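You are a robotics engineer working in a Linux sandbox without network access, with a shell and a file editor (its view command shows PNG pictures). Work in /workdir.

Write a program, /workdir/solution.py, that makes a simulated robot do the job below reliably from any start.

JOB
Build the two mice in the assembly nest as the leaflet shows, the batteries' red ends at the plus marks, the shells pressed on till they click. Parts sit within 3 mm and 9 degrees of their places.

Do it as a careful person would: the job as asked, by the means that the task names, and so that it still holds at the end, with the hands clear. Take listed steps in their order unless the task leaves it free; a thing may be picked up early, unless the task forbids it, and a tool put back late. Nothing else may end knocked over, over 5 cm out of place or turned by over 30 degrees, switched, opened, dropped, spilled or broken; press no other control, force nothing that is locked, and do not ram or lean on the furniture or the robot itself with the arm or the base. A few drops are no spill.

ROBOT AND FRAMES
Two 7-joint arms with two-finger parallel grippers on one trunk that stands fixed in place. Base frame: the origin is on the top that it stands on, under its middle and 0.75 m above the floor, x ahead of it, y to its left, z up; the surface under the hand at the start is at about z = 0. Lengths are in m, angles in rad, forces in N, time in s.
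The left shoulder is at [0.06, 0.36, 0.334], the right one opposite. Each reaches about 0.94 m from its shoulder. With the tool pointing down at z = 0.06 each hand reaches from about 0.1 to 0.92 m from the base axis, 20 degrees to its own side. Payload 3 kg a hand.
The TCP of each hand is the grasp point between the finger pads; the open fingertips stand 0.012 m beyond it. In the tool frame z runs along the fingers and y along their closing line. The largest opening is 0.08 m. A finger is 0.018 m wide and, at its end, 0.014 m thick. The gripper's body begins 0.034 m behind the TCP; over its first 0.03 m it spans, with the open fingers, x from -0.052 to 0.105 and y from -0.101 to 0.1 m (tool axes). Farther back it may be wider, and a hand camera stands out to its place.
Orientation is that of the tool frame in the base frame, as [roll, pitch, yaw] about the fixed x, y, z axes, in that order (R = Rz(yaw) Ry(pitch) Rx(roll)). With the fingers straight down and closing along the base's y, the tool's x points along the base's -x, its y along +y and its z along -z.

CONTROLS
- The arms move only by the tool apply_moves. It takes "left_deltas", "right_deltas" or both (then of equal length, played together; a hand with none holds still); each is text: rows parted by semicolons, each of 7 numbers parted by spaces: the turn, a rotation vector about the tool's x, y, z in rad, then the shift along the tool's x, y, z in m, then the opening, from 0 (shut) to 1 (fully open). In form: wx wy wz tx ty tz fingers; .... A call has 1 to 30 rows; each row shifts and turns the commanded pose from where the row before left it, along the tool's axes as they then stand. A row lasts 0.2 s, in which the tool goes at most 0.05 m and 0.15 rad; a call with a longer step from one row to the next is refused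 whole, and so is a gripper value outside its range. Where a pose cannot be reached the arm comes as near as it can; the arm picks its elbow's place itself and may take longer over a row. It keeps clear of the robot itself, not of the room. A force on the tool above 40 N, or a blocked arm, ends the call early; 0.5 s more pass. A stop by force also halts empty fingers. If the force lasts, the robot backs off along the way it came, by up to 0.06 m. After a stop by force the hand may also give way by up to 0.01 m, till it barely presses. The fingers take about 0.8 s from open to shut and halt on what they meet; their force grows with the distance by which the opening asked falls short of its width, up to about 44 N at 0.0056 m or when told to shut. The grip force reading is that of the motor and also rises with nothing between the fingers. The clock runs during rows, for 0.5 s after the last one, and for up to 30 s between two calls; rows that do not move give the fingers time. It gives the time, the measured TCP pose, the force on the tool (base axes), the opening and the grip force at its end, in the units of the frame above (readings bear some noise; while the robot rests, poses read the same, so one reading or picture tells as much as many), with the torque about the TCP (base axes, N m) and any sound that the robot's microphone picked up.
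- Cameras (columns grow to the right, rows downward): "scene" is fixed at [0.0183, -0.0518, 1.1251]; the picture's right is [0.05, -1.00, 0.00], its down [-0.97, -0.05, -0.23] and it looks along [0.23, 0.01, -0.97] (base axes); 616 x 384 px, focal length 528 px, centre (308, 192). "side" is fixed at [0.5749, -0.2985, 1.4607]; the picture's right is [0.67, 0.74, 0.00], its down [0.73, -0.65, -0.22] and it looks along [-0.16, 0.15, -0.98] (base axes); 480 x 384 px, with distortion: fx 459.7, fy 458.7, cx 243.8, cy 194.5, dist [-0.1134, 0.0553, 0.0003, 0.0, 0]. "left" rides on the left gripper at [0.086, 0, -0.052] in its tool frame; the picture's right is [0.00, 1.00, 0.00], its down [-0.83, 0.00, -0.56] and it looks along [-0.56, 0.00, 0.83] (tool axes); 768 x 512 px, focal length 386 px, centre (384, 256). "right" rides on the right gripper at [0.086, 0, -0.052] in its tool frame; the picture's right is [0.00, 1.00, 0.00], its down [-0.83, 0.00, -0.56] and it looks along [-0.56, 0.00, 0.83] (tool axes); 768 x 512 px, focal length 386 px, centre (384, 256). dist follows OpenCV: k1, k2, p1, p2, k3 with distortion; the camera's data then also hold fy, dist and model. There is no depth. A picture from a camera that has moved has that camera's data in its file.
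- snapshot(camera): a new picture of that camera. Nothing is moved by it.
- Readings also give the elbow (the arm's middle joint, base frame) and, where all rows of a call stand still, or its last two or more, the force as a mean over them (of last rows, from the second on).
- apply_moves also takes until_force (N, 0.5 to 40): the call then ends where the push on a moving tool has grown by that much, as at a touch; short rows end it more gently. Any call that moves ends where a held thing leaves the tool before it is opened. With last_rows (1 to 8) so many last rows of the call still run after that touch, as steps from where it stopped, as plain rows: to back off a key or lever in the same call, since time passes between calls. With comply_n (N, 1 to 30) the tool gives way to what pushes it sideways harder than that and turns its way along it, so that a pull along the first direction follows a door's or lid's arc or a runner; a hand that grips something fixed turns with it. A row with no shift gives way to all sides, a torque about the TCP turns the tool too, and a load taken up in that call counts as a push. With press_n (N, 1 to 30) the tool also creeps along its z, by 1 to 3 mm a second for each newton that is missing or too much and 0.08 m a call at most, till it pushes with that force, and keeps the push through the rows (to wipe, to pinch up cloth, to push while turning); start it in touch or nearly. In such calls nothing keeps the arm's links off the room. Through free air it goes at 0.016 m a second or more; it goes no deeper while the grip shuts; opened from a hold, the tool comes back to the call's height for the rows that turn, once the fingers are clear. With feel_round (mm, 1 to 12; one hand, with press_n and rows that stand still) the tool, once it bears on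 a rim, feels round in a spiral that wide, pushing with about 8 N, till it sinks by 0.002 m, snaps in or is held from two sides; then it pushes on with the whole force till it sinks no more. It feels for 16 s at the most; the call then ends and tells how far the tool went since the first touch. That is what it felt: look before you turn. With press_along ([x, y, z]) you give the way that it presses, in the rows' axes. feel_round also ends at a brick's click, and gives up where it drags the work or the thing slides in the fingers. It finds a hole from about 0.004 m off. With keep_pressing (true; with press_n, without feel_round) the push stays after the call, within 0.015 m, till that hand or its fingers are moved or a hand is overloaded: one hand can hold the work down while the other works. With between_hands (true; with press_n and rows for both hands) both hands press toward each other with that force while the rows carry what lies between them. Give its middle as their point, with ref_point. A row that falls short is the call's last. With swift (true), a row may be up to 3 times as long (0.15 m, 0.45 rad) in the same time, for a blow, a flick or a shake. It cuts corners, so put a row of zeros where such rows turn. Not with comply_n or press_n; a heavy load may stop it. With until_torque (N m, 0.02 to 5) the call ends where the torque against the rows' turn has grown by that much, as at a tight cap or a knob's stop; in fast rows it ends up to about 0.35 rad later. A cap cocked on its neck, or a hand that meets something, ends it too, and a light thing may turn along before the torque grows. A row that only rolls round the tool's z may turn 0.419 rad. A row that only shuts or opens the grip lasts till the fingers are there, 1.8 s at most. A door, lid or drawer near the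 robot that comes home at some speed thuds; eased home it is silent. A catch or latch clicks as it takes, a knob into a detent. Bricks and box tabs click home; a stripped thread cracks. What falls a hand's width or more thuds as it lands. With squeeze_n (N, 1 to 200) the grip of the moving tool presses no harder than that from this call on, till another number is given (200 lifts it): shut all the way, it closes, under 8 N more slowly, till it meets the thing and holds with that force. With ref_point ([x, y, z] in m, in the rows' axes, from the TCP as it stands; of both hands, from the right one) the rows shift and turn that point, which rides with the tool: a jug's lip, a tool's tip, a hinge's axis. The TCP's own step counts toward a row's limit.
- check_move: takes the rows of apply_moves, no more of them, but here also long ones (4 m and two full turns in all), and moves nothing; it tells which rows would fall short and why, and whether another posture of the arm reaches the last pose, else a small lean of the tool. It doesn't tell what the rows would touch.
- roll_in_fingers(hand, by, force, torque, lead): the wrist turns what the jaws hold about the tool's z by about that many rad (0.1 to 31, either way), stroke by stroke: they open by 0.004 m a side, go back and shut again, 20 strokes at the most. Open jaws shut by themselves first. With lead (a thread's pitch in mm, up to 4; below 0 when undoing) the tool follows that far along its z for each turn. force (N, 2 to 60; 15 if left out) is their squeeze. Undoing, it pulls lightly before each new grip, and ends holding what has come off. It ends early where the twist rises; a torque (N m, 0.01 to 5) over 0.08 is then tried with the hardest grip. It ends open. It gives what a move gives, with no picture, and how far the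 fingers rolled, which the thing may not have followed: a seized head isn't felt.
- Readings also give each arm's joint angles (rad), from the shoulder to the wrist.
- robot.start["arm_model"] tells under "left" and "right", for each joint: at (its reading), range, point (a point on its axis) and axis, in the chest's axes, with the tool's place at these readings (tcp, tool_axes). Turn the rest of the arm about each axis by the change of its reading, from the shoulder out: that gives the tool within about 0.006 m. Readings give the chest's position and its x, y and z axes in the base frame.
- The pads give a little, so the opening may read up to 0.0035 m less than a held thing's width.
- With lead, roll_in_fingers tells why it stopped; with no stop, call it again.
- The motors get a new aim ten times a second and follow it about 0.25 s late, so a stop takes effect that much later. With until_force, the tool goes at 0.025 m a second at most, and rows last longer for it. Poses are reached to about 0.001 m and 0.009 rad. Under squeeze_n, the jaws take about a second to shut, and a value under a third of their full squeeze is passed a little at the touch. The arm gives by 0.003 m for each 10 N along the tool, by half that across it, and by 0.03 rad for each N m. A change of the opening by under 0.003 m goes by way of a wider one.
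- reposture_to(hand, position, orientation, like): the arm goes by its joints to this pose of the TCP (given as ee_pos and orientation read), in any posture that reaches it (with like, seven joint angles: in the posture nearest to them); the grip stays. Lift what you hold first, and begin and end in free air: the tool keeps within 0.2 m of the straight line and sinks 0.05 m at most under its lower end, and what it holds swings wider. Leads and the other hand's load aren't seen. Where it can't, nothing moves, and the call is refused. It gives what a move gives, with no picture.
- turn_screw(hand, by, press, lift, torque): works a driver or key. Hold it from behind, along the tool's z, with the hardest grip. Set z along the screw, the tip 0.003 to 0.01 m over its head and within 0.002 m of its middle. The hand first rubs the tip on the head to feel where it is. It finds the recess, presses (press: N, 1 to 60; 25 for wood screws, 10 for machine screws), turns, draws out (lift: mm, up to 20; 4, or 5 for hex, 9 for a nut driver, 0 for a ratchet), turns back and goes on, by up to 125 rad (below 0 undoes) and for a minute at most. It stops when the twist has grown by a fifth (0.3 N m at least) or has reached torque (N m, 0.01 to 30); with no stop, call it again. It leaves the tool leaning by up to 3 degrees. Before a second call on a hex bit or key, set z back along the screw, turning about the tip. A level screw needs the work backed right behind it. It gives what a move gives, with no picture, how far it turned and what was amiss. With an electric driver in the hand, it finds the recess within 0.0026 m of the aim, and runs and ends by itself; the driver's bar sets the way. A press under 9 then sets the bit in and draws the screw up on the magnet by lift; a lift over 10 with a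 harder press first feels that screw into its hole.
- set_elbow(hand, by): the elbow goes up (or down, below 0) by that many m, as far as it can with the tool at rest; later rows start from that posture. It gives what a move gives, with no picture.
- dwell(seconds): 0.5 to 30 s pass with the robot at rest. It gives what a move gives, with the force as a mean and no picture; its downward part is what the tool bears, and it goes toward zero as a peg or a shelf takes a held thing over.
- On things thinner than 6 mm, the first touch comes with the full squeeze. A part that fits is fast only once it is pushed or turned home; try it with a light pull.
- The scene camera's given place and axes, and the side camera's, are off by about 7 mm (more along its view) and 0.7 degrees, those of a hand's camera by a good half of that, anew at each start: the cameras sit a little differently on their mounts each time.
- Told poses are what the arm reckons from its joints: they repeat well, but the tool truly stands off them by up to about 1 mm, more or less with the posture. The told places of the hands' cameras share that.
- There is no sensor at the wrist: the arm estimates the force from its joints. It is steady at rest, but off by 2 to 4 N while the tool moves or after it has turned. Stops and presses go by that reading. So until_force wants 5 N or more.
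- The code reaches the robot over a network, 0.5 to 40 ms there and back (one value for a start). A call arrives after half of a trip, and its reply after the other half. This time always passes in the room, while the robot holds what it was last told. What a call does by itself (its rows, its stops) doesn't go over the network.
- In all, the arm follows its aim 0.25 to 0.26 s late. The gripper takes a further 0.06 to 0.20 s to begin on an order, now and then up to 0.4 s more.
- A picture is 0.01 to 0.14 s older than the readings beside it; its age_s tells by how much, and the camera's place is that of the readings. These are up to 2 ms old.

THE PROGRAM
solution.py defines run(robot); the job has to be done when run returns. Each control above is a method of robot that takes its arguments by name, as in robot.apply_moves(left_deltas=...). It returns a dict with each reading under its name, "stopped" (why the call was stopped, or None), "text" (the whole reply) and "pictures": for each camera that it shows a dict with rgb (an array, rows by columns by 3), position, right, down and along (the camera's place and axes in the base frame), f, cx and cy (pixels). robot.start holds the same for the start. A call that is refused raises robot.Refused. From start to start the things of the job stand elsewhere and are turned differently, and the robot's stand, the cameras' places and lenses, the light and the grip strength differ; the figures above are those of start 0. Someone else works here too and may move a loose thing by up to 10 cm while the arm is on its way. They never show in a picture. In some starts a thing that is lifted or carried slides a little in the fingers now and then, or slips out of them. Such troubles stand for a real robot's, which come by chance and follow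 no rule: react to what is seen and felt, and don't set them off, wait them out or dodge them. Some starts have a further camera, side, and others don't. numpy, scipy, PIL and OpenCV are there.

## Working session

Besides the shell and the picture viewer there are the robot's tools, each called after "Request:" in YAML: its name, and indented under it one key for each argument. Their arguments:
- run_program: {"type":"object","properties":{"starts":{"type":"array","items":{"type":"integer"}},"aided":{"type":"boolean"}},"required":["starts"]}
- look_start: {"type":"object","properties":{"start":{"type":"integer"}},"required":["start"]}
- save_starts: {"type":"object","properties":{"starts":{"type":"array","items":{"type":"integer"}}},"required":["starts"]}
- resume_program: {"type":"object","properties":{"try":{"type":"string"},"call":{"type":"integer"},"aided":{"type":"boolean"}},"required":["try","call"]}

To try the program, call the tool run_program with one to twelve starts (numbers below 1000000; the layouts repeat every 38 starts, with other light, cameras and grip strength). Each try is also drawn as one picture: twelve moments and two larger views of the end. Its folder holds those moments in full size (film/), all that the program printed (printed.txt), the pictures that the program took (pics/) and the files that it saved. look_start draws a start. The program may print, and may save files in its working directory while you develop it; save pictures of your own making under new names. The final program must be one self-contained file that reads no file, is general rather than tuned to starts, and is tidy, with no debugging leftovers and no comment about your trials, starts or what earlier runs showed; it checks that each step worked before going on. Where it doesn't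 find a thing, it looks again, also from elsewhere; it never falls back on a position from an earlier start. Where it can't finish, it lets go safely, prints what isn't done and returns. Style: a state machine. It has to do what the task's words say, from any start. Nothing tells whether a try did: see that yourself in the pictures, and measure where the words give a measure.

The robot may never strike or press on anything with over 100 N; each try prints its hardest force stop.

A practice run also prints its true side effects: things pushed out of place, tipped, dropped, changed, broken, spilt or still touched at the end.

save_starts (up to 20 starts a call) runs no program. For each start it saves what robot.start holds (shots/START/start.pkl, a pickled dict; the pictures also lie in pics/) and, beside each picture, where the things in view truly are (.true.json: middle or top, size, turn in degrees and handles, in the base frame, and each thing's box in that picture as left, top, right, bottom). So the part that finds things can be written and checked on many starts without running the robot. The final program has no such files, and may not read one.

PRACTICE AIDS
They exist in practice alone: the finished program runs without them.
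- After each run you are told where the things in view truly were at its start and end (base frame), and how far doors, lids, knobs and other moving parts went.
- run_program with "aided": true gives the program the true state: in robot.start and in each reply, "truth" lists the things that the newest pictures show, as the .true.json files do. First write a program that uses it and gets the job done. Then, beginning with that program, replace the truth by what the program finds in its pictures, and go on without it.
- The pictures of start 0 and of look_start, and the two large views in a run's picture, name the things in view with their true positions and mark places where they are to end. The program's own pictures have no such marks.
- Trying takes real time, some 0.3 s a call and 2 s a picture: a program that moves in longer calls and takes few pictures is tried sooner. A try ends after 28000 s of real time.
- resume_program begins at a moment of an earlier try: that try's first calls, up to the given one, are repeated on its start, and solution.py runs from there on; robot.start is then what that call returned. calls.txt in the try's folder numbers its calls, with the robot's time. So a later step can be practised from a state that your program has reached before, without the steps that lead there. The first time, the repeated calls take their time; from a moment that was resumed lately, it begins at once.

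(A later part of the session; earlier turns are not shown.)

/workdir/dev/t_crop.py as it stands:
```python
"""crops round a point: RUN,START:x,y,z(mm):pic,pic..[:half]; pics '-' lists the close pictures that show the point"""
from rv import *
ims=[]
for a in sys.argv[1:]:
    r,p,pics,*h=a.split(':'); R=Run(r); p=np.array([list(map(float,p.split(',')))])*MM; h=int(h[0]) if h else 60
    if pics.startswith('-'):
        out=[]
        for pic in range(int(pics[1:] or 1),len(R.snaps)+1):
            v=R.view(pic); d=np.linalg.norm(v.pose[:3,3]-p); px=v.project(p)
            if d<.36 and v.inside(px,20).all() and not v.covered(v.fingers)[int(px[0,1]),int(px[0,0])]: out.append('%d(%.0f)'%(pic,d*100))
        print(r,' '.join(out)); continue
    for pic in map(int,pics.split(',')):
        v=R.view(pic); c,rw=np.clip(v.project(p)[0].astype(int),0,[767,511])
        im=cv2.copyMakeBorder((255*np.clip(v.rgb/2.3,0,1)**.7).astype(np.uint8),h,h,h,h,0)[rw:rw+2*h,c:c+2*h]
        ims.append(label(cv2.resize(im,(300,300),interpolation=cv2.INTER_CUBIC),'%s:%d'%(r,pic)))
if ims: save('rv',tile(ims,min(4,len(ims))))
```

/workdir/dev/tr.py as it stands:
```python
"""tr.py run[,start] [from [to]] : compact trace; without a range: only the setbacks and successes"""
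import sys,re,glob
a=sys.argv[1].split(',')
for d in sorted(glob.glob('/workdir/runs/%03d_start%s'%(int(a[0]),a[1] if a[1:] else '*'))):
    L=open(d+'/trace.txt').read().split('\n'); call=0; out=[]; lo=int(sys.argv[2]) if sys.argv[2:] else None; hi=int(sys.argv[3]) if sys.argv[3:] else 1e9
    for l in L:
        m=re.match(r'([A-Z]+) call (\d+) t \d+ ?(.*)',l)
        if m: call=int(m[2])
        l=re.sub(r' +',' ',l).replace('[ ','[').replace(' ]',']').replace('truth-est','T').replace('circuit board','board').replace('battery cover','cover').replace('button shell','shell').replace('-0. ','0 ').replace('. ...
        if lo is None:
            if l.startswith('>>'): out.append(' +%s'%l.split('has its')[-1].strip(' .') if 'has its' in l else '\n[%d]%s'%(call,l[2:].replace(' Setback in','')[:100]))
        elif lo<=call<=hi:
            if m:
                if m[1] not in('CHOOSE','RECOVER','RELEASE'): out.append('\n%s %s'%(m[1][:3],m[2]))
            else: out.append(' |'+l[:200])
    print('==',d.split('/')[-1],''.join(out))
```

```bash
cd /workdir/dev; python tr.py 33,394 470 630 | cut -c1-200 | awk 'NR<14 || NR>40' | head -50; python tr.py 33,403 305 392 | cut -c1-230; python tr.py 33,405 300 392 | cut -c1-200
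```

```text
== 033_start394 
CHE 473 | refit blue base [-0.5 -0.7 -0.7 0 -0.4 2.2] 0.49 pic 94 T [-0.6 0 -9.8] tilt 0/0 |>> The blue mouse has its blue shell.
EXA 477 | found holder 1.25; white cover 1.54; white shell 1.46 pic 95
PLA 481 | pick left grip 36 cost 0.6 total 7.8 gap 12 [343.4 445.5 15.3] ['white'] [-0.4 -0.1 0.2 2.9 0 0.5 -3.2] T [-0.4 0.5 -0.3] tilt 0/0
GRA 481 | refit white shell [-0.4 0 -0.4 -0.1 0.1 -0] 0.84 pic 96 T [-0.1 0.6 0.2] tilt 0/0 | call 488 apply_moves stopped in row 9 (left hand): the force on the tool passed its limit at 40 N (the rea
INS 490 | grip [0.3 0.1 -0.2] [0.2 -0.2 0.1] moved 0.5 score 0.64 w 55.4 pic 97 T [0.1 0.6 0] tilt 0/0 | put None cost 0.4 [348.3 -68.8 14.2] [0.9 0.4 0.1 2.2 0 0.8 -3]
ALI 491 | grip [0.2 0 -0.2] [0 0.2 0.2] moved 0.4 score 0.46 w 55.4 pic 98 T [0.3 -0.4 0.6] tilt 0/0
LOW 495 | lowered [0.3 0.4 -0.1 0.2 0.3 -0] F [-0.5 1.8 -0.3] []
EXA 500 | found white shell 1.52 pic 99
PLA 505 | pick right grip 30 cost 0.0 total 1.1 gap 12 [360.6 -81.4 15.4] ['white'] [0.8 0.1 0 2.7 0 0.3 -1.6] T [-0.6 0.4 -0.4] tilt 0/0
GRA 505 | refit white shell [-0.3 -0.2 -0.6 -0.2 -0.2 0.1] 0.81 pic 100 T [-0.3 0.2 0.1] tilt 0/0
INS 514 | grip [0.2 -0.2 -0.5] [-0.4 -0.1 0.1] moved 0.8 score 0.41 w 55.8 pic 101 T [0.4 0.4 0.2] tilt 0/1 | put white cost 0.8 [378.2 194.8 40.5] [1.1 0.6 0 1.9 0 0.7 -2.1]
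ALI 515 | LET FALL shell [385.7 82.2 86.4] 0.0 |>> Setback in ALIGN: TEST drop of the white shell
SEA 579 | found white shell 0.61 pic 128
EXA 581 | refit blue base [0.2 0.2 0 0.1 -0.1 0.5] 0.39 pic 129 T [0.6 0.8 -9.2] tilt 0/1 | refit white base [0 0.2 -0.5 0 0 -0] 0.65 pic 129 T [-0.9 0 -10.5] tilt 0/1 | found white shell 0.72 pic 129
EXA 583 | refit white base [-0.2 0.4 0.3 0 0.1 -0.3] 0.66 pic 130 T [-0.8 -0.5 -10.7] tilt 0/1 | found white shell 0.80 pic 130 |>> Setback in EXAMINE: what seemed to be a white shell doesn't look lik
SEA 585 | found white shell 0.70 pic 131
EXA 587 | refit blue base [0.9 -0.3 0.4 0 -0.1 -0.1] 0.48 pic 132 T [-0.2 1.1 -9.6] tilt 0/1 | refit white base [-0.1 -1.1 0.3 -0.1 -0.2 0.4] 0.63 pic 132 T [-0.6 0.6 -11] tilt 0/1 | found pic 132 |>>
SEA 589 | found pic 133
SEA 591 | found holder 1.49; holder 1.48 pic 134
SEA 593 | found holder 1.54 pic 135
SEA 595 | found white shell 0.90 pic 136
EXA 597 | refit blue base [-0.5 0.6 0.1 0.1 -0.2 0.1] 0.50 pic 137 T [0.3 0.5 -9.8] tilt 0/0 | found white shell 1.05 pic 137 |>> Setback in EXAMINE: the white shell seems to lie elsewhere
EXA 599 | found white shell 1.02 pic 138 |>> Setback in EXAMINE: what seemed to be a white shell doesn't look like one from close by
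SEA 601 | found white shell 1.17 pic 139
EXA 603 | refit white base [0.3 0.8 -0.7 0 0.1 -0.1] 0.67 pic 140 T [-0.9 -0.1 -10.3] tilt 0/1 | found white shell 0.81 pic 140 |>> Setback in EXAMINE: what seemed to be a white shell doesn't look lik
SEA 605 | found white shell 0.79 pic 141
EXA 607 | refit white base [-0.1 0.2 0.3 0 0.1 -0.2] 0.67 pic 142 T [-0.9 -0.4 -10.6] tilt 0/1 | found white shell 0.84 pic 142 |>> Setback in EXAMINE: the white shell seems to lie elsewhere
EXA 609 | refit white base [-0.3 0.1 0.4 0 0.2 -0.2] 0.65 pic 143 T [-0.7 -0.5 -11] tilt 0/1 | found white shell 0.77 pic 143 |>> Setback in EXAMINE: what seemed to be a white shell doesn't look like 
SEA 611 | found pic 144
SEA 613 | found holder 1.57 pic 145
SEA 615 | found pic 146
SEA 617 | found pic 147
SEA 619 | found holder 1.46; white shell 0.63 pic 148
EXA 621 | refit blue base [-0.2 -0.6 -0.3 -0.1 0.3 -0.6] 0.46 pic 149 T [0.5 1.1 -9.5] tilt 0/1 | refit white base [0.2 -0.8 -0.3 0 -0.1 0.5] 0.65 pic 149 T [-0.8 0.3 -10.7] tilt 0/1 | found white she
FIN 623 |>> Not built in: the white mouse's white shell, the white mouse's white cover, the blue mouse's blue cover |
== 033_start403 
SEA 313 | found battery 1.64 pic 62
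EXA 316 | found battery 1.66 pic 63
PLA 318 | pick left grip 1 cost 0.0 total 0.7 gap 12 [446.8 425.1 5] ['white', 'blue'] [-0.2 0.1 0 2.7 0 0.3 -1] T [0.2 -0.1 -0] tilt 0/0
GRA 318 | refit battery [0.1 -0.5 0 0.1 0 0.1] 0.85 pic 64 T [-0.2 0.2 0] tilt 0/0
INS 327 | grip [1.1 -0.1 0.4] [0 0.3 0] moved 1.1 score 0.70 w 9.3 pic 65 T [0.7 -0.3 -0.3] tilt 0/0 | put white cost 0.2 [349.7 94.1 49.2] [0.6 0.1 0.1 2.7 0 0.3 -0.8]
ALI 328 | LET FALL battery [357.2 102.3 92.5] 0.0 |>> Setback in ALIGN: TEST drop of the battery
SEA 332 | found battery 1.26; receiver 1.38 pic 66
EXA 335 | refit blue base [0.9 -1 -0.2 0.1 -0.3 0.6] 0.51 pic 67 T [0.2 -0.2 -9.5] tilt 0/0 | refit white base [0.2 0.1 0.2 0 0.1 -0.2] 0.75 pic 67 T [0.1 0 -10.2] tilt 0/0 | found battery 1.38 pic 67
PLA 337
EXA 337 | found blue shell 1.15; receiver 1.68 pic 68
PLA 339 | pick right grip 0 cost 0.0 total 6.5 gap 12 [483.2 -35.1 9.1] [] [0.7 0.4 0 2.3 0 0.5 0.8] T [0.8 0.1 -0.1] tilt 0/0
GRA 339 | refit receiver [0.5 -0.2 0 0 0 0] 0.94 pic 69 T [0.3 0.3 -0.1] tilt 0/0
INS 349 | grip [0.1 -0.1 0] [-0.2 -1.1 0] moved 0.3 score 0.85 w 15.0 pic 70 T [0.1 0.2 0.4] tilt 0/1 | put None cost 0.9 [180.4 -20.1 21.7] [1.5 0 -0.2 2.9 0 0.2 -2.7]
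ALI 350 | grip [0 0 -0] [-0.2 -0.3 -0.1] moved 0.1 score 0.92 w 15.0 pic 71 T [-0.3 -0.6 -0.2] tilt 1/0
LOW 355 | lowered [-0.2 0.1 0.2 0.1 -0.1 0.1] F [-0.4 0.7 0.5] []
EXA 360 | refit blue base [0 0.3 0.3 -0.1 0 0.1] 0.50 pic 72 T [0.2 -0.6 -9.7] tilt 0/0 | refit white base [0 0.3 0.1 -0.1 0.2 0] 0.73 pic 72 T [0.1 -0.3 -10.3] tilt 0/0 | found battery 1.34 pic 72
PLA 365 |>> Setback in PLAN: there is no way to grip the battery
EXA 365 | refit blue base [0 0 0 -0.1 0 0] 0.50 pic 73 T [0.2 -0.6 -9.7] tilt 0/0 | refit white base [0 0 0 -0.1 0.1 0] 0.73 pic 73 T [0 -0.3 -10.3] tilt 0/1 | found battery 1.35 pic 73
PLA 367 |>> Setback in PLAN: there is no way to grip the battery
EXA 367 | refit blue base [0 0 0 0 0 -0] 0.50 pic 74 T [0.2 -0.6 -9.8] tilt 0/0 | refit white base [0 0 0 0 0 0] 0.72 pic 74 T [0 -0.3 -10.2] tilt 0/1 | found battery 1.36 pic 74
PLA 369 |>> Setback in PLAN: there is no way to grip the battery
EXA 369 | refit blue base [0 0 0.1 0 0 -0] 0.51 pic 75 T [0.2 -0.6 -9.8] tilt 0/0 | refit white base [0 0 0 0 0 -0] 0.73 pic 75 T [0 -0.3 -10.2] tilt 0/1 | found battery 1.35 pic 75
PLA 371 |>> Setback in PLAN: there is no way to grip the battery
EXA 371 | refit blue base [0 0 0 0 0 0] 0.51 pic 76 T [0.2 -0.6 -9.8] tilt 0/0 | refit white base [0 0 0 0 0 0] 0.73 pic 76 T [0 -0.3 -10.2] tilt 0/1 | found battery 1.36 pic 76
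PLA 373 |>> Setback in PLAN: there is no way to grip the battery
EXA 373 | refit blue base [0 0 0 0 0 -0] 0.51 pic 77 T [0.2 -0.6 -9.8] tilt 0/0 | refit white base [0 0 0 0 0 -0] 0.73 pic 77 T [0 -0.4 -10.2] tilt 0/1 | found battery 1.37 pic 77
PLA 375 |>> Setback in PLAN: there is no way to grip the battery
EXA 375 | refit blue base [0 0 0 0 0 -0] 0.50 pic 78 T [0.2 -0.7 -9.9] tilt 0/0 | refit white base [0 0 0 0 0 0] 0.73 pic 78 T [0 -0.4 -10.2] tilt 0/1 | found battery 1.35 pic 78
PLA 377 |>> Setback in PLAN: there is no way to grip the battery
EXA 377 | refit blue base [0 0 0 0 0 -0] 0.50 pic 79 T [0.2 -0.7 -9.9] tilt 0/0 | refit white base [0 0 0 0 0 0] 0.73 pic 79 T [0 -0.4 -10.2] tilt 0/1 | found battery 1.34 pic 79
PLA 379 |>> Setback in PLAN: there is no way to grip the battery
EXA 379 | refit blue base [0 0 0 0 0 0] 0.50 pic 80 T [0.2 -0.7 -9.8] tilt 0/0 | refit white base [0 0 0 0 0 -0] 0.73 pic 80 T [0 -0.4 -10.2] tilt 0/1 | found battery 1.34 pic 80
PLA 381 |>> Setback in PLAN: there is no way to grip the battery
EXA 381 | refit blue base [0 0 0 0 0 -0] 0.50 pic 81 T [0.2 -0.7 -9.8] tilt 0/0 | refit white base [0 0 0 0 0 0] 0.73 pic 81 T [0 -0.3 -10.2] tilt 0/1 | found battery 1.35 pic 81
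PLA 383 |>> Setback in PLAN: there is no way to grip the battery
EXA 383 | refit blue base [0 0 0 0 0 0] 0.50 pic 82 T [0.2 -0.7 -9.8] tilt 0/0 | refit white base [0 0 0 0 0 -0] 0.73 pic 82 T [0 -0.3 -10.2] tilt 0/1 | found battery 1.36 pic 82
PLA 385 |>> Setback in PLAN: there is no way to grip the battery
EXA 385 | refit blue base [0 0 0 0 0 -0] 0.50 pic 83 T [0.2 -0.7 -9.9] tilt 0/0 | refit white base [0 0 0 0 0 0] 0.73 pic 83 T [0 -0.4 -10.2] tilt 0/1 | found battery 1.36 pic 83
PLA 387 |>> Setback in PLAN: there is no way to grip the battery
EXA 387 | refit blue base [0 0 0 0 0 -0] 0.51 pic 84 T [0.2 -0.6 -9.8] tilt 0/0 | refit white base [0 0 0 0 0 -0] 0.73 pic 84 T [0 -0.3 -10.2] tilt 0/1 | found battery 1.35 pic 84
PLA 389 |>> Setback in PLAN: there is no way to grip the battery
FIN 389 |>> Not built in: the white mouse's battery, the blue mouse's battery, the white mouse's receiver, the blue mouse's receiver, the white mouse's white shell, the blue mouse's blue shell, the white mouse |
== 033_start405 
SEA 301 | found holder 1.29; blue shell 1.44; battery 1.63; receiver 1.50 pic 61
EXA 305 | found holder 1.26; blue shell 1.44; battery 1.65; receiver 1.46 pic 62
PLA 307 | pick left grip 1 cost 0.0 total 1.2 gap 12 [354.9 -201.4 5.1] ['white', 'blue'] [1.1 0.6 0 1.9 0 0.7 -0.2] T [1.1 -0.6 -0.1] tilt 0/0
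GRA 307 | refit battery [0 0 0 0 0 0] 0.00 pic 63 T [8.1 -52.6 -0.1] tilt 53/0 |>> Setback in GRASP: the battery doesn't show where it lay
EXA 313 | found battery 1.65 pic 64
PLA 318 | pick right grip 0 cost 0.0 total 0.8 gap 12 [230.8 31.5 5] ['white', 'blue'] [1.2 0.2 0 2.6 0 0.3 0.3] T [0.2 -0.5 -0] tilt 0/0
GRA 318 | refit battery [0.4 0 -0.1 -0.1 0 0.1] 0.82 pic 65 T [-0.1 -0.3 0] tilt 0/0
INS 327 | grip [0.3 0 0.1] [0 0 0.1] moved 0.3 score 0.75 w 9.3 pic 66 T [0.1 -0.1 0.6] tilt 0/0 | put blue cost 0.2 [348.1 -15.5 48] [0.9 0.2 0 2.6 0 0.4 -0.7]
ALI 328 | grip [0 0.1 0] [0 0.2 -0.3] moved 0.1 score 0.58 w 9.3 pic 67 T [0.1 -0.2 0.2] tilt 0/1 | refit blue base [0.4 -0.1 0 0.4 -0.1 0.2] 0.39 pic 67 T [0.5 0.5 -9.8] tilt 0/0
LOW 331 | lowered [0 0.5 -4.5 0.1 0 0.1] F [-0.5 -0.5 0.5] []
CHE 335 | refit blue base [2.1 -0.1 0.5 0.1 0 0.8] 0.42 pic 68 T [-0.6 0.6 -10.3] tilt 0/0 | refit battery [-0.8 0.5 -0.4 -0.8 0 -0.8] 0.46 pic 68 T [0.2 -0.2 -0.2] tilt 16/1 |>> The blue mouse has it
EXA 338 | found holder 1.24; blue shell 1.38; battery 1.54 pic 69 |>> Setback in EXAMINE: the battery seems to lie elsewhere
EXA 342 | found holder 1.35; blue cover 1.45; battery 1.63 pic 70
PLA 344 | pick left grip 1 cost 0.0 total 0.5 gap 12 [362.7 -254.4 5] ['white'] [1.1 0.7 0 1.7 0 0.8 -0.1] T [0.3 0.4 -0] tilt 53/0
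GRA 344 | refit battery [-0.2 -0.8 0 -0.1 0 0] 0.82 pic 71 T [0.2 1.2 -0] tilt 53/0
INS 354 | grip [0.5 -0.2 0] [0 -0.2 -0.4] moved 0.5 score 0.64 w 9.3 pic 72 T [0.1 0.2 0.2] tilt 60/0 | put white cost 0.5 [348.4 94.3 48.2] [0.8 0.1 0 2.7 0 0.3 -0.8]
ALI 355 | LET FALL battery [381.5 -3 95.3] 0.0 |>> Setback in ALIGN: TEST drop of the battery
SEA 359 | found battery 1.42 pic 73
EXA 362 | refit white base [1 -0.2 -0.5 0 -0.3 -0.1] 0.77 pic 74 T [-0.1 0.7 -9.3] tilt 0/0 | refit blue base [-0.1 0.6 -0.1 -0.4 0.1 -0.8] 0.47 pic 74 T [-0.6 -0.1 -10.2] tilt 0/1 | found battery 1.5
PLA 364 |>> Setback in PLAN: there is no way to grip the battery
EXA 364 | refit white base [-0.6 0 -0.2 0 -0.2 0] 0.78 pic 75 T [0.6 0.6 -9.1] tilt 0/0 | refit blue base [-0.5 0 0.1 -0.3 0.1 -0] 0.49 pic 75 T [-0.1 -0.2 -10.3] tilt 0/1 | found battery 1.51 pic 75
PLA 366 |>> Setback in PLAN: there is no way to grip the battery
EXA 366 | refit white base [0.1 -0.1 0.1 0 -0.1 -0] 0.77 pic 76 T [0.5 0.7 -9.2] tilt 0/0 | refit blue base [0.1 -0.1 0 -0.2 0 -0] 0.49 pic 76 T [-0.2 -0.1 -10.3] tilt 0/1 | found battery 1.50 pic 76
PLA 368 |>> Setback in PLAN: there is no way to grip the battery
EXA 368 | refit white base [0 0 0 0 0 0] 0.78 pic 77 T [0.5 0.7 -9.3] tilt 0/1 | refit blue base [0 0 0 -0.2 0 -0] 0.49 pic 77 T [-0.2 -0.2 -10.3] tilt 0/1 | found battery 1.51 pic 77
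PLA 370 |>> Setback in PLAN: there is no way to grip the battery
EXA 370 | refit white base [0 0 0 0 0 -0] 0.78 pic 78 T [0.5 0.7 -9.3] tilt 0/1 | refit blue base [0 0 0 -0.1 0 -0] 0.49 pic 78 T [-0.2 -0.2 -10.4] tilt 0/1 | found battery 1.51 pic 78
PLA 372 |>> Setback in PLAN: there is no way to grip the battery
EXA 372 | refit white base [0 0 0 0 0 0] 0.78 pic 79 T [0.5 0.7 -9.3] tilt 0/1 | refit blue base [0 0 0 0 0 -0] 0.49 pic 79 T [-0.2 -0.2 -10.3] tilt 0/1 | found battery 1.50 pic 79
PLA 374 |>> Setback in PLAN: there is no way to grip the battery
EXA 374 | refit white base [0 0 0 0 0 -0] 0.78 pic 80 T [0.5 0.7 -9.3] tilt 0/1 | refit blue base [0 0 0 -0.1 0 0] 0.49 pic 80 T [-0.2 -0.2 -10.4] tilt 0/1 | found battery 1.51 pic 80
PLA 376 |>> Setback in PLAN: there is no way to grip the battery
EXA 376 | refit white base [0 0 0 0 0 0] 0.78 pic 81 T [0.5 0.7 -9.3] tilt 0/1 | refit blue base [0 0 0 0 0 0] 0.49 pic 81 T [-0.2 -0.2 -10.3] tilt 0/1 | found battery 1.51 pic 81
PLA 378 |>> Setback in PLAN: there is no way to grip the battery
EXA 378 | refit white base [0 0 0 0 0 -0] 0.78 pic 82 T [0.5 0.7 -9.2] tilt 0/1 | refit blue base [0 0 0 0 0 -0] 0.49 pic 82 T [-0.2 -0.2 -10.3] tilt 0/1 | found battery 1.50 pic 82
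PLA 380 |>> Setback in PLAN: there is no way to grip the battery
EXA 380 | refit white base [0 0 0 0 0 0] 0.78 pic 83 T [0.5 0.7 -9.2] tilt 0/1 | refit blue base [0 0 0 0 0 0] 0.49 pic 83 T [-0.2 -0.2 -10.3] tilt 0/1 | found battery 1.51 pic 83
PLA 382 |>> Setback in PLAN: there is no way to grip the battery
EXA 382 | refit white base [0 0 0 0 0 -0] 0.78 pic 84 T [0.5 0.7 -9.3] tilt 0/1 | refit blue base [0 0 0 0 0 -0] 0.49 pic 84 T [-0.2 -0.2 -10.4] tilt 0/1 | found battery 1.51 pic 84
PLA 384 |>> Setback in PLAN: there is no way to grip the battery
EXA 384 | refit white base [0 0 0 0 0 -0] 0.78 pic 85 T [0.5 0.7 -9.2] tilt 0/1 | refit blue base [0 0 -0.1 0 0 0] 0.49 pic 85 T [-0.2 -0.2 -10.3] tilt 0/1 | found battery 1.51 pic 85
PLA 386 |>> Setback in PLAN: there is no way to grip the battery
EXA 386 | refit white base [0 0 0 0 0 0] 0.78 pic 86 T [0.5 0.7 -9.3] tilt 0/1 | refit blue base [0 0 0 0 0 -0] 0.49 pic 86 T [-0.2 -0.2 -10.3] tilt 0/1 | found battery 1.51 pic 86
PLA 388 |>> Setback in PLAN: there is no way to grip the battery
EXA 388 | refit white base [0 0 0 0 0 -0] 0.78 pic 87 T [0.5 0.7 -9.2] tilt 0/1 | refit blue base [0 0 0 0 0 0] 0.49 pic 87 T [-0.2 -0.2 -10.3] tilt 0/1 | found battery 1.51 pic 87
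PLA 390 |>> Setback in PLAN: there is no way to grip the battery
FIN 390 |>> Not built in: the white mouse's battery, the white mouse's receiver, the blue mouse's receiver, the white mouse's white shell, the blue mouse's blue shell, the white mouse's white cover, t
```

```bash
cd /workdir/dev; export OMP_NUM_THREADS=1; python rv.py 33,403 72:raw; cp ../v/rv.png /tmp/a.png; python rv.py 33,405 75:raw; cp ../v/rv.png /tmp/b.png; python rv.py 33,394 139:raw; cp ../v/rv.png /tmp/c.png; python tr.py 33,395 160 225 | cut -c1-160 | grep -v "^SEA.*found pic" | head -12; python t_crop.py 33,395:336,-5,14:-3 | cut -c1-300;  python t_crop.py 33,394:487,62,11:-3 | cut -c1-300
```

```text
== 033_start395 
INS 162 | grip [-0.3 0 0.1] [0 -0.3 -0.1] moved 0.5 score 0.70 w 14.0 pic 32 T [0.2 -0.9 0.3] tilt 0/0 | put blue cost 0.2 [393.1 -65.3 52.3] [0.7 0.2 0 2.6 0 0
ALI 163 | LET FALL board [362.4 -42 93.7] 0.0003 |>> Setback in ALIGN: TEST drop of the board
SEA 166 | found board 0.88; blue shell 1.21 pic 33
EXA 170 | refit white base [-0.3 0.5 -0.2 0 0 -0.9] 0.85 pic 34 T [-0.3 0.3 0.3] tilt 0/0 | refit blue base [-0.5 0 -0.3 0 0 0] 0.55 pic 34 T [-0.3 0.2 0.3] til
SEA 174 | found board 1.08; board 0.64; blue shell 1.18; receiver 1.69 pic 36
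EXA 176 | found board 1.45; receiver 1.42 pic 37
PLA 182 | pick left grip 21 cost 0.0 total 2.7 gap 6 [301.2 -190.9 8.6] ['white', 'blue'] [1.2 0.5 0 2 0 0.6 0.6] T [-0.2 0.9 0.4] tilt 0/0
GRA 182 | refit board [0 -0.4 0 0 -0.1 0.1] 0.75 pic 38 T [-0.4 0.6 0.5] tilt 0/0
INS 190 | grip [0 0 0.3] [-0.1 0 -0.4] moved 0.4 score 0.68 w 14.0 pic 39 T [-0.8 0.6 0] tilt 0/0 | put blue cost 0.3 [392.3 -65.3 51.7] [0.9 0.4 0 2.3 0 0.5 -2
ALI 191 | grip [-0.1 0 -0] [-0.2 -0.3 -0] moved 0.2 score 0.44 w 14.0 pic 40 T [0.5 0.5 0.7] tilt 0/0 | refit blue base [0.1 -0.1 0.3 0 0.1 0] 0.44 pic 40 T [-0
LOW 195 | lowered [0.3 -0.2 0.2 -0.2 -0.2 0] F [-0.1 0.8 -0.5] []
33,395 7(23) 8(21) 15(20) 17(13) 18(15) 23(12) 24(13) 28(13) 29(14) 33(19) 34(18) 35(19) 36(29) 40(19) 41(20) 44(18) 45(19) 46(29) 48(18) 49(19) 50(29) 51(18) 52(19) 53(29) 55(18) 56(19) 57(29) 68(22) 69(18) 70(19) 71(29) 74(23) 75(18) 76(19) 77(29)
33,394 9(17) 10(18) 15(25) 16(23) 17(26) 20(25) 52(25) 53(26) 57(25) 63(24) 89(22) 90(19) 91(18) 92(19) 93(23) 94(23) 102(22) 103(24) 104(26) 121(35) 124(21) 125(22) 127(21) 128(22) 129(21) 135(35) 136(31) 137(20) 138(18) 139(19) 140(22) 146(32) 147(29) 148(32) 149(21)
```

```bash
cd /workdir/dev; export OMP_NUM_THREADS=1; cat t_crop.py | head -20; python t_crop.py 33,403:385,63,13:72,67:0.07 33,405:368,58,13:75,73:0.07 33,394:487,62,11:138,139,102:0.06 33,395:336,-5,14:34,35,45,46:0.05; ls -t ../v | head -1
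```

```text
"""crops round a point: RUN,START:x,y,z(mm):pic,pic..[:half]; pics '-' lists the close pictures that show the point"""
from rv import *
ims=[]
for a in sys.argv[1:]:
    r,p,pics,*h=a.split(':'); R=Run(r); p=np.array([list(map(float,p.split(',')))])*MM; h=int(h[0]) if h else 60
    if pics.startswith('-'):
        out=[]
        for pic in range(int(pics[1:] or 1),len(R.snaps)+1):
            v=R.view(pic); d=np.linalg.norm(v.pose[:3,3]-p); px=v.project(p)
            if d<.36 and v.inside(px,20).all() and not v.covered(v.fingers)[int(px[0,1]),int(px[0,0])]: out.append('%d(%.0f)'%(pic,d*100))
        print(r,' '.join(out)); continue
    for pic in map(int,pics.split(',')):
        v=R.view(pic); c,rw=np.clip(v.project(p)[0].astype(int),0,[767,511])
        im=cv2.copyMakeBorder((255*np.clip(v.rgb/2.3,0,1)**.7).astype(np.uint8),h,h,h,h,0)[rw:rw+2*h,c:c+2*h]
        ims.append(label(cv2.resize(im,(300,300),interpolation=cv2.INTER_CUBIC),'%s:%d'%(r,pic)))
if ims: save('rv',tile(ims,min(4,len(ims))))
rv.pngTraceback (most recent call last):
  File "/workdir/dev/t_crop.py", line 5, in <module>
    r,p,pics,*h=a.split(':'); R=Run(r); p=np.array([list(map(float,p.split(',')))])*MM; h=int(h[0]) if h else 60
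                                                                                          ~~~^^^^^^
ValueError: invalid literal for int() with base 10: '0.07'
```

```bash
cd /workdir/dev; export OMP_NUM_THREADS=1; python t_crop.py 33,403:385,63,13:72,67:130 33,405:368,58,13:75,73:130 33,394:487,62,11:138,139,102,127:110 33,395:336,-5,14:34,35,45,46:80
```

```text
(no output)
```

View /workdir/v/rv.png

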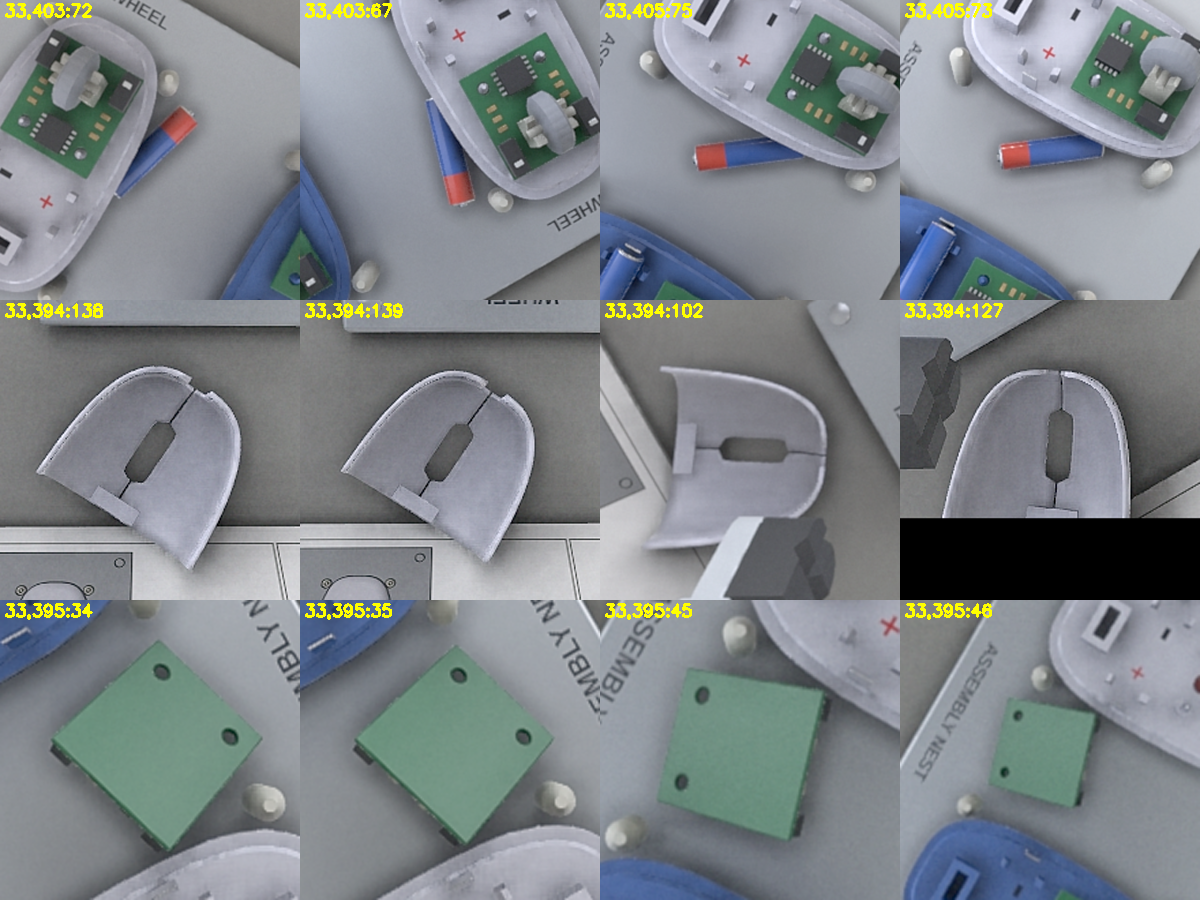

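```bash
cd /workdir/dev; export OMP_NUM_THREADS=1; cat src/c_*; (python t_up.py 33,394:138:white_button 33,394:102:white_button 33,394:139:white_button > /tmp/s1.txt 2>&1 & python t_up.py 33,395:34:board 33,395:45:board 33,395:33:board > /tmp/s2.txt 2>&1; wait); cat /tmp/s1.txt /tmp/s2.txt
```

```text
# ---------------------------------------------------------------- pictures and model fitting

TONES = np.array([(0.3, 0.59, 0.11), (-0.36, -0.7, 1.06), (0.9, -0.76, -0.14)], np.float32)  # brightness, two hues
SHADOW = 0.78   # the table's brightness close to a thing
GLOSS = 0.8     # how much of its hue a surface loses when seen at a grazing angle
UNSURE = 0.3    # a step in tone smaller than this may show either way round
HALO = 0.4      # by so many pixels blur and shadows may swell or shrink an outline
FAINT = 0.16    # the least step in tone that makes an edge
BEARINGS = np.array([turn("z", angle)[:2, 0] for angle in range(0, 180, 18)])


def tone(rgb):
    """Brightness and hue, each in units of its usual scatter."""
    tones = rgb @ TONES.T
    light, hue = tones[..., :1], tones[..., 1:]
    hue = hue / (np.hypot(hue[..., :1], hue[..., 1:]) + 0.5 * (light + 0.2))
    return np.concatenate([np.log(light + 0.1) / 0.3, hue / 0.17], axis=-1)


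class View:
    """A white-balanced picture, the pose of its camera, and the fingers that stand in it."""

    def __init__(self, rgb, lens, pose, fingers):
        self.rgb, self.pose, self.fingers = rgb, pose, fingers
        self.focal, self.middle = lens[0], np.array(lens[1:]) - 0.5
        self._evidence = {}

    def evidence(self, paint):
        """For each pixel, the chance that it shows this paint rather than a clearly different one."""
        if paint not in self._evidence:
            tones = tone(PAINT_COLOURS)
            rivals = [0] + [k for k in map(PAINT_NAMES.index, ("black", "white", "blue")) if np.linalg.norm(tones[k] - tones[paint]) > 1.3]
            self._evidence[paint] = self._nearness(paint) / (sum(map(self._nearness, [paint] + rivals)) + 0.03)
        return self._evidence[paint]

    def _tones(self):
        return cv2.split(tone(self.rgb))

    def _nearness(self, paint):
        spread = 1 + sum((plane - float(value)) ** 2 for plane, value in zip(self._tones, tone(PAINT_COLOURS[paint]))) / 4
        return 1 / (spread * spread * spread)

    def grain(self):
        """For each of the BEARINGS and each pixel, how much plainer an edge close by runs across that bearing than across the others."""
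        planes = 0
        for plane, blur in zip(self._tones, (0.8, 1.3)):
            sharp = cv2.GaussianBlur(plane, (0, 0), blur) - cv2.GaussianBlur(plane, (0, 0), 3 * blur)
            right, down = cv2.Sobel(sharp, -1, 1, 0), cv2.Sobel(sharp, -1, 0, 1)
            steepness = right ** 2 + down ** 2 + 1e-9
            plain = steepness / (steepness + 20 * np.median(steepness))
            planes = np.maximum(planes, [plain * ((right * x + down * y) ** 2 / steepness) ** 6 for x, y in BEARINGS.tolist()])
        planes = np.array([cv2.dilate(plane, np.ones((3, 3))) for plane in planes])
        return planes - planes.mean(0)

    def covered(self, scene):
        """The pixels that these meshes cover, and the picture's border."""
        mask = np.pad(np.zeros(np.array(self.rgb.shape[:2]) - 2, np.uint8), 1, constant_values=1)
        for mesh, pose in scene:
            for points in mesh.solids:
                local = apply(inverse(self.pose) @ pose, points)
                if local[:, 2].max() > 0.02:
                    local[:, 2] = np.maximum(local[:, 2], 0.02)
                    cv2.fillConvexPoly(mask, cv2.convexHull(self.pixels(local).round().astype(np.int32)), 1)
        return cv2.dilate(mask, np.ones((3, 3))) > 0

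    def pixels(self, local):
        return self.middle + self.focal * local[..., :2] / np.maximum(local[..., 2:], 1e-3)

    def project(self, points):
        return self.pixels(apply(inverse(self.pose), points))

    def inside(self, pixels, border=3):
        limit = np.array(self.rgb.shape[1::-1]) - 1 - border
        return ((pixels > border) & (pixels < limit)).all(-1)

    def rays(self, pixels):
        return np.c_[(pixels - self.middle) / self.focal, np.ones(len(pixels))]

    def on_level(self, pixels, z):
        """Where the rays through these pixels meet the level z."""
        rays = self.rays(pixels) @ self.pose[:3, :3].T
        return self.pose[:3, 3] + rays * (z - self.pose[2, 3]) / np.minimum(rays[:, 2:], -1e-3)

    def cast(self, pixels, scene):
        """Depth, shaded colour, paint and scene index of what each pixel should show (index -1: the table)."""
        count = len(pixels)
        depth, owner = np.full(count, np.inf), np.full(count, -1)
        colour, paint = np.full((count, 3), SHADOW), np.zeros(count, int)
        u, v = pixels.astype(np.float32).T
        rays = self.rays(pixels)
        for index, (mesh, pose) in enumerate(scene):
            relative = inverse(self.pose) @ pose
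            local = apply(relative, mesh.points)
            normals = mesh.normals @ relative[:3, :3].T
            offset = (normals * local[mesh.faces[:, 0]]).sum(1)
            corners = self.pixels(local)[mesh.faces]
            low, high = corners.min(1).astype(np.float32), corners.max(1).astype(np.float32)
            faces = np.flatnonzero((offset < 0) & (local[mesh.faces, 2].min(1) > 0.01)
                                   & (high > pixels.min(0, initial=1e9)).all(1) & (low < pixels.max(0, initial=-1e9)).all(1))
            if not len(faces):
                continue
            low, high = low[faces], high[faces]
            near = np.flatnonzero(((pixels > low.min(0)) & (pixels < high.max(0))).all(1))
            nu, nv = u[near, None], v[near, None]
            ray, face = np.nonzero((nu >= low[:, 0]) & (nu <= high[:, 0]) & (nv >= low[:, 1]) & (nv <= high[:, 1]))
            ray, face = near[ray], faces[face]
            spokes = corners[face] - pixels[ray, None]
            ahead = np.roll(spokes, -1, axis=1)
            hit = (spokes[..., 0] * ahead[..., 1] <= spokes[..., 1] * ahead[..., 0]).all(1)
            ray, face = ray[hit], face[hit]
            z = offset[face] / np.minimum((normals[face] * rays[ray]).sum(1), -1e-9)
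            order = np.argsort(-z)
            order = order[z[order] < depth[ray[order]]]
            ray, face = ray[order], face[order]
            depth[ray], owner[ray], paint[ray] = z[order], index, mesh.paint[face]
            shaded = PAINT_COLOURS[mesh.paint[face]] * (0.66 + 0.34 * mesh.normals[face] @ pose[2, :3])[:, None]
            sheen = GLOSS * (1 + dot(normals[face], unit(rays[ray])))[:, None] ** 3     # at a grazing angle it mirrors the table
            colour[ray] = shaded + sheen * (shaded.mean(1, keepdims=True) - shaded)
        return depth, colour, paint, owner


def sample(image, pixels):
    """Bilinear samples at an array of pixels of any shape."""
    flat = pixels.reshape(-1, 2).astype(np.float32)
    grid = np.pad(flat, ((0, 512 - len(flat) % 512), (0, 0))).reshape(-1, 512, 2)
    values = cv2.remap(image, grid, None, cv2.INTER_LINEAR, borderMode=cv2.BORDER_REPLICATE)
    return values.reshape(-1, *image.shape[2:])[:len(flat)].reshape(pixels.shape[:-1] + image.shape[2:])


def contrast(a, b):
    """The step in brightness and hue from colour a to colour b, in proportion to their brightness."""
    return (b - a) @ TONES.T / ((a + b) @ TONES[:1].T / 2 + 0.2)


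class Edges:
    """Points on a mesh's visible edges, and how well the picture shows each edge at offsets across it."""

    def __init__(self, view, mesh, pose, others, reach):
        relative = inverse(view.pose) @ pose
        local = apply(relative, mesh.points)
        facing = dot(mesh.normals @ relative[:3, :3].T, local[mesh.faces[:, 0]]) < 0
        one, other = facing[mesh.flanks]
        edges = mesh.edges[((one != other) | (mesh.crease & one)) & (local[mesh.edges, 2].min(1) > 0.01)]
        span = np.diff(view.pixels(local)[edges], axis=1)[:, 0]
        length = np.linalg.norm(span, axis=1)
        ends = np.cumsum(length)
        spacing = max(1.5, length.sum() / 900)
        along = np.arange(spacing / 2, length.sum(), spacing)
        which = np.searchsorted(ends, along)
        share = 1 - (ends[which] - along) / length[which]
        spots = (local[edges[which]] * np.c_[1 - share, share][..., None]).sum(1)
        inside = view.inside(view.pixels(spots))
        spots, across = spots[inside], unit(span[which[inside]][:, ::-1] * (1, -1))
        keep, step, doubt, outward = self._expect(view, spots, across, [(mesh, pose)] + others)
        spots, across, step, self.outward = spots[keep], across[keep], step[keep], outward[keep]
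        self.pixels, self.points, self.across = view.pixels(spots), apply(view.pose, spots), across
        self.worth = np.minimum(np.linalg.norm(step, axis=1), 0.5) * spacing
        flat = across * view.focal / spots[:, 2:]
        self.slopes = np.c_[flat, -dot(flat, spots[:, :2]) / spots[:, 2]] @ view.pose[:3, :3].T  # pixels across per metre
        self.offsets, self.strength = self._scan(view, across, step, doubt[keep], reach)

    @staticmethod
    def _expect(view, spots, across, scene):
        """Which spots are in sight, the step in tone across each, and how much a reversed step should count, and the way out of the mesh."""
        probes = view.pixels(spots) + np.array([0, -0.9, 0.9])[:, None, None] * across
        depth, colour, paint, owner = (values.reshape(3, len(spots), *values.shape[1:])
                                       for values in view.cast(probes.reshape(-1, 2), scene))
        step, doubt = contrast(colour[1], colour[2]), np.where(paint[1] == paint[2], 0.6, 0.15)
        doubt[np.linalg.norm(step, axis=1) < UNSURE] = 0.8
        faint = np.linalg.norm(step, axis=1) < FAINT
        step[faint], doubt[faint] = (FAINT, 0, 0), 1
        outline = (owner[1] != owner[2]) | (np.abs(np.minimum(depth[1], 9) - np.minimum(depth[2], 9)) > 3 * MM)
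        own = (owner[1:] == 0) & (paint[1:] > 0)
        return (depth[0] > spots[:, 2] - 0.4 * MM) & own.any(0) & (outline | ~faint), step, doubt, 1.0 * own[0] - own[1]

    def _scan(self, view, across, step, doubt, reach):
        """Cameras blur hue more than brightness, so steps in hue are taken over a longer stretch."""
        offsets = np.arange(-reach - 3, reach + 3.1, 0.5)
        lines = self.pixels[:, None] + offsets[:, None] * across[:, None]
        sideways = 0.7 * across[:, None, ::-1] * (1, -1)
        profile = (sample(view.rgb, lines + sideways) + sample(view.rgb, lines - sideways)) / 2 @ TONES.T
        at = {k: profile[:, 5 + k:len(offsets) - 5 + k] for k in range(-5, 6)}
        seen = (at[5] + at[3] - at[-3] - at[-5]) * 0.55
        seen[..., 0] = (at[2] + at[1] - at[-1] - at[-2])[..., 0] * 0.6
        score = dot(seen, unit(step)[:, None])
        trust = np.where(score > 0, 1, doubt[:, None]) * np.abs(score / (np.linalg.norm(seen, axis=-1) + 1e-6)) ** 3
        before, here, after = np.abs([score[:, :-2], score[:, 1:-1], score[:, 2:]])
        peak = (here > before) & (here >= after)
        size = here / (at[0][:, 1:-1, 0] + 0.2) / (0.45 * np.linalg.norm(step, axis=1)[:, None])
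        return (offsets[6:-6] + peak * 0.25 * (before - after) / np.minimum(before + after - 2 * here, -1e-9),
                peak * trust[:, 1:-1] * np.minimum(size, 1) ** 2)


def nearest_edges(offsets, strength, moved_by, width):
    """For edge points moved by so many pixels: the way to the best edge in the picture, and its weight."""
    errors = offsets - moved_by[:, None]
    weights = strength / (1 + (errors / width) ** 2) ** 2
    best = np.arange(len(errors)), weights.argmax(1)
    return errors[best], weights[best]


def best_step(rows, strength, worth, stiffness, drift, reach):
    """The step that lays most edge points on edges, out of many random ones; rows turn a step into pixels."""
    width = max(reach / 5, 0.8)
    shifts = np.arange(-int(4 * width), int(4 * width) + 1)
    soft = ndimage.grey_dilation(np.log(strength + 1e-6), structure=-np.log(1 + (shifts[None] / 2 / width) ** 2), mode="nearest")
    soft = np.pad(np.exp(soft) * worth[:, None] * width / 8, ((0, 0), (1, 1))).astype(np.float32)
    scatter = np.linalg.cholesky(np.linalg.inv(np.diag(stiffness) + rows.T @ rows / len(rows) / (reach / 2.5) ** 2)).T
    random, best = np.random.default_rng(0), np.zeros((1, 7))
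    for scale in (1, 0.5, 0.3, 0.15):
        steps = np.vstack([best, random.choice(best, 40 * reach) + scale * random.normal(size=(40 * reach, 7)) @ scatter])
        cells = np.clip((steps @ rows.T + reach) * 2 + 1.5, 0, soft.shape[1] - 1).astype(int)
        gain = soft[np.arange(len(rows)), cells].sum(1) - (steps + drift) ** 2 @ stiffness / 2
        best = steps[np.argsort(-gain)[:10]]
    return best[0]


def fit(mesh, pose, views, others, slack, reaches=(8, 3, 2), axes=np.eye(3), home=None):
    """Move a mesh until its edges lie on those in the views; gives its pose and the share of its edges that show.

    slack holds the expected errors of home (the given pose by default): three shifts in mm and three turns
    in degrees about the mesh's middle, along the axes. Each round looks so many pixels to either side.
    """
    home = pose if home is None else home
    stiffness = 1 / np.r_[np.array(slack) * np.repeat([MM, DEG], 3), HALO] ** 2
    for reach in reaches:
        found = [Edges(view, mesh, pose, others + view.fingers, reach) for view in views]
        points, slopes, outward, worth, offsets, strength = (np.concatenate([getattr(edges, name) for edges in found]) for name in (
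            "points", "slopes", "outward", "worth", "offsets", "strength"))
        if len(points) < 10:
            return pose, 0.0
        centre = apply(pose, mesh.centre)
        rows = np.c_[slopes @ axes, np.cross(points - centre, slopes) @ axes, outward]
        drift = np.r_[(centre - apply(home, mesh.centre)) @ axes, step_of(pose @ inverse(home))[3:] @ axes, 0]
        step = best_step(rows, strength, worth, stiffness, drift, reach) if reach > 2 else np.zeros(7)
        for width in np.array([2, 1.4, 1, 1]) * max(reach / 5, 0.8):
            errors, weights = nearest_edges(offsets, strength, rows @ step, width)
            weights *= worth / 4 / width
            normal = np.diag(stiffness) + rows.T @ (rows * weights[:, None])
            step = step + np.linalg.solve(normal, rows.T @ (weights * errors) - stiffness * (drift + step))
        pose = about(centre, pose_of((step[:6].reshape(2, 3) @ axes.T).ravel())) @ pose
    return pose, nearest_edges(offsets, strength, rows @ step, 2.0)[1] @ worth / worth.sum()
33,394:138:white_button 32s tilt 159 | y164: 1.02 err1 lean159; y0: 0.69 err8 lean17; y-90: 0.66 err17 lean90;
33,394:102:white_button 20s tilt 159 | 
33,394:139:white_button 21s tilt 159 | y164: 1.00 err1 lean159; y-90: 0.69 err22 lean88; y0: 0.67 err9 lean17;
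Traceback (most recent call last):
  File "/workdir/dev/t_up.py", line 12, in <module>
    print(a,'%.0fs tilt'%(time.time()-t0),u['tilt'],'|',' '.join('%s%d: %.2f err%.0f lean%.0f;'%(*q,t.score,np.linalg.norm(t.centre-u['centre'])*1e3,lean(t.pose)/DEG) for q,t in by.items()),flush=True)
                                                        ~~~~~~~~^^^^^^^^^^^^^^^^^^^^^^^^^^^^^^^^^^^^^^^^^^^^^^^^^^^^^^^^^^^^^^^^^^^^^^^^^^^^^^^^^^^^^^^^^^^^^^^^^^^^^^^^^^^^^^^^^^^^^^^^^^^^^
  File "/workdir/dev/t_up.py", line 12, in <genexpr>
    print(a,'%.0fs tilt'%(time.time()-t0),u['tilt'],'|',' '.join('%s%d: %.2f err%.0f lean%.0f;'%(*q,t.score,np.linalg.norm(t.centre-u['centre'])*1e3,lean(t.pose)/DEG) for q,t in by.items()),flush=True)
                                                                 ~~~~~~~~~~~~~~~~~~~~~~~~~~~~~~^~~~~~~~~~~~~~~~~~~~~~~~~~~~~~~~~~~~~~~~~~~~~~~~~~~~~~~~~~~~~~~~~~~~~~~
TypeError: %d format: a real number is required, not tuple
```

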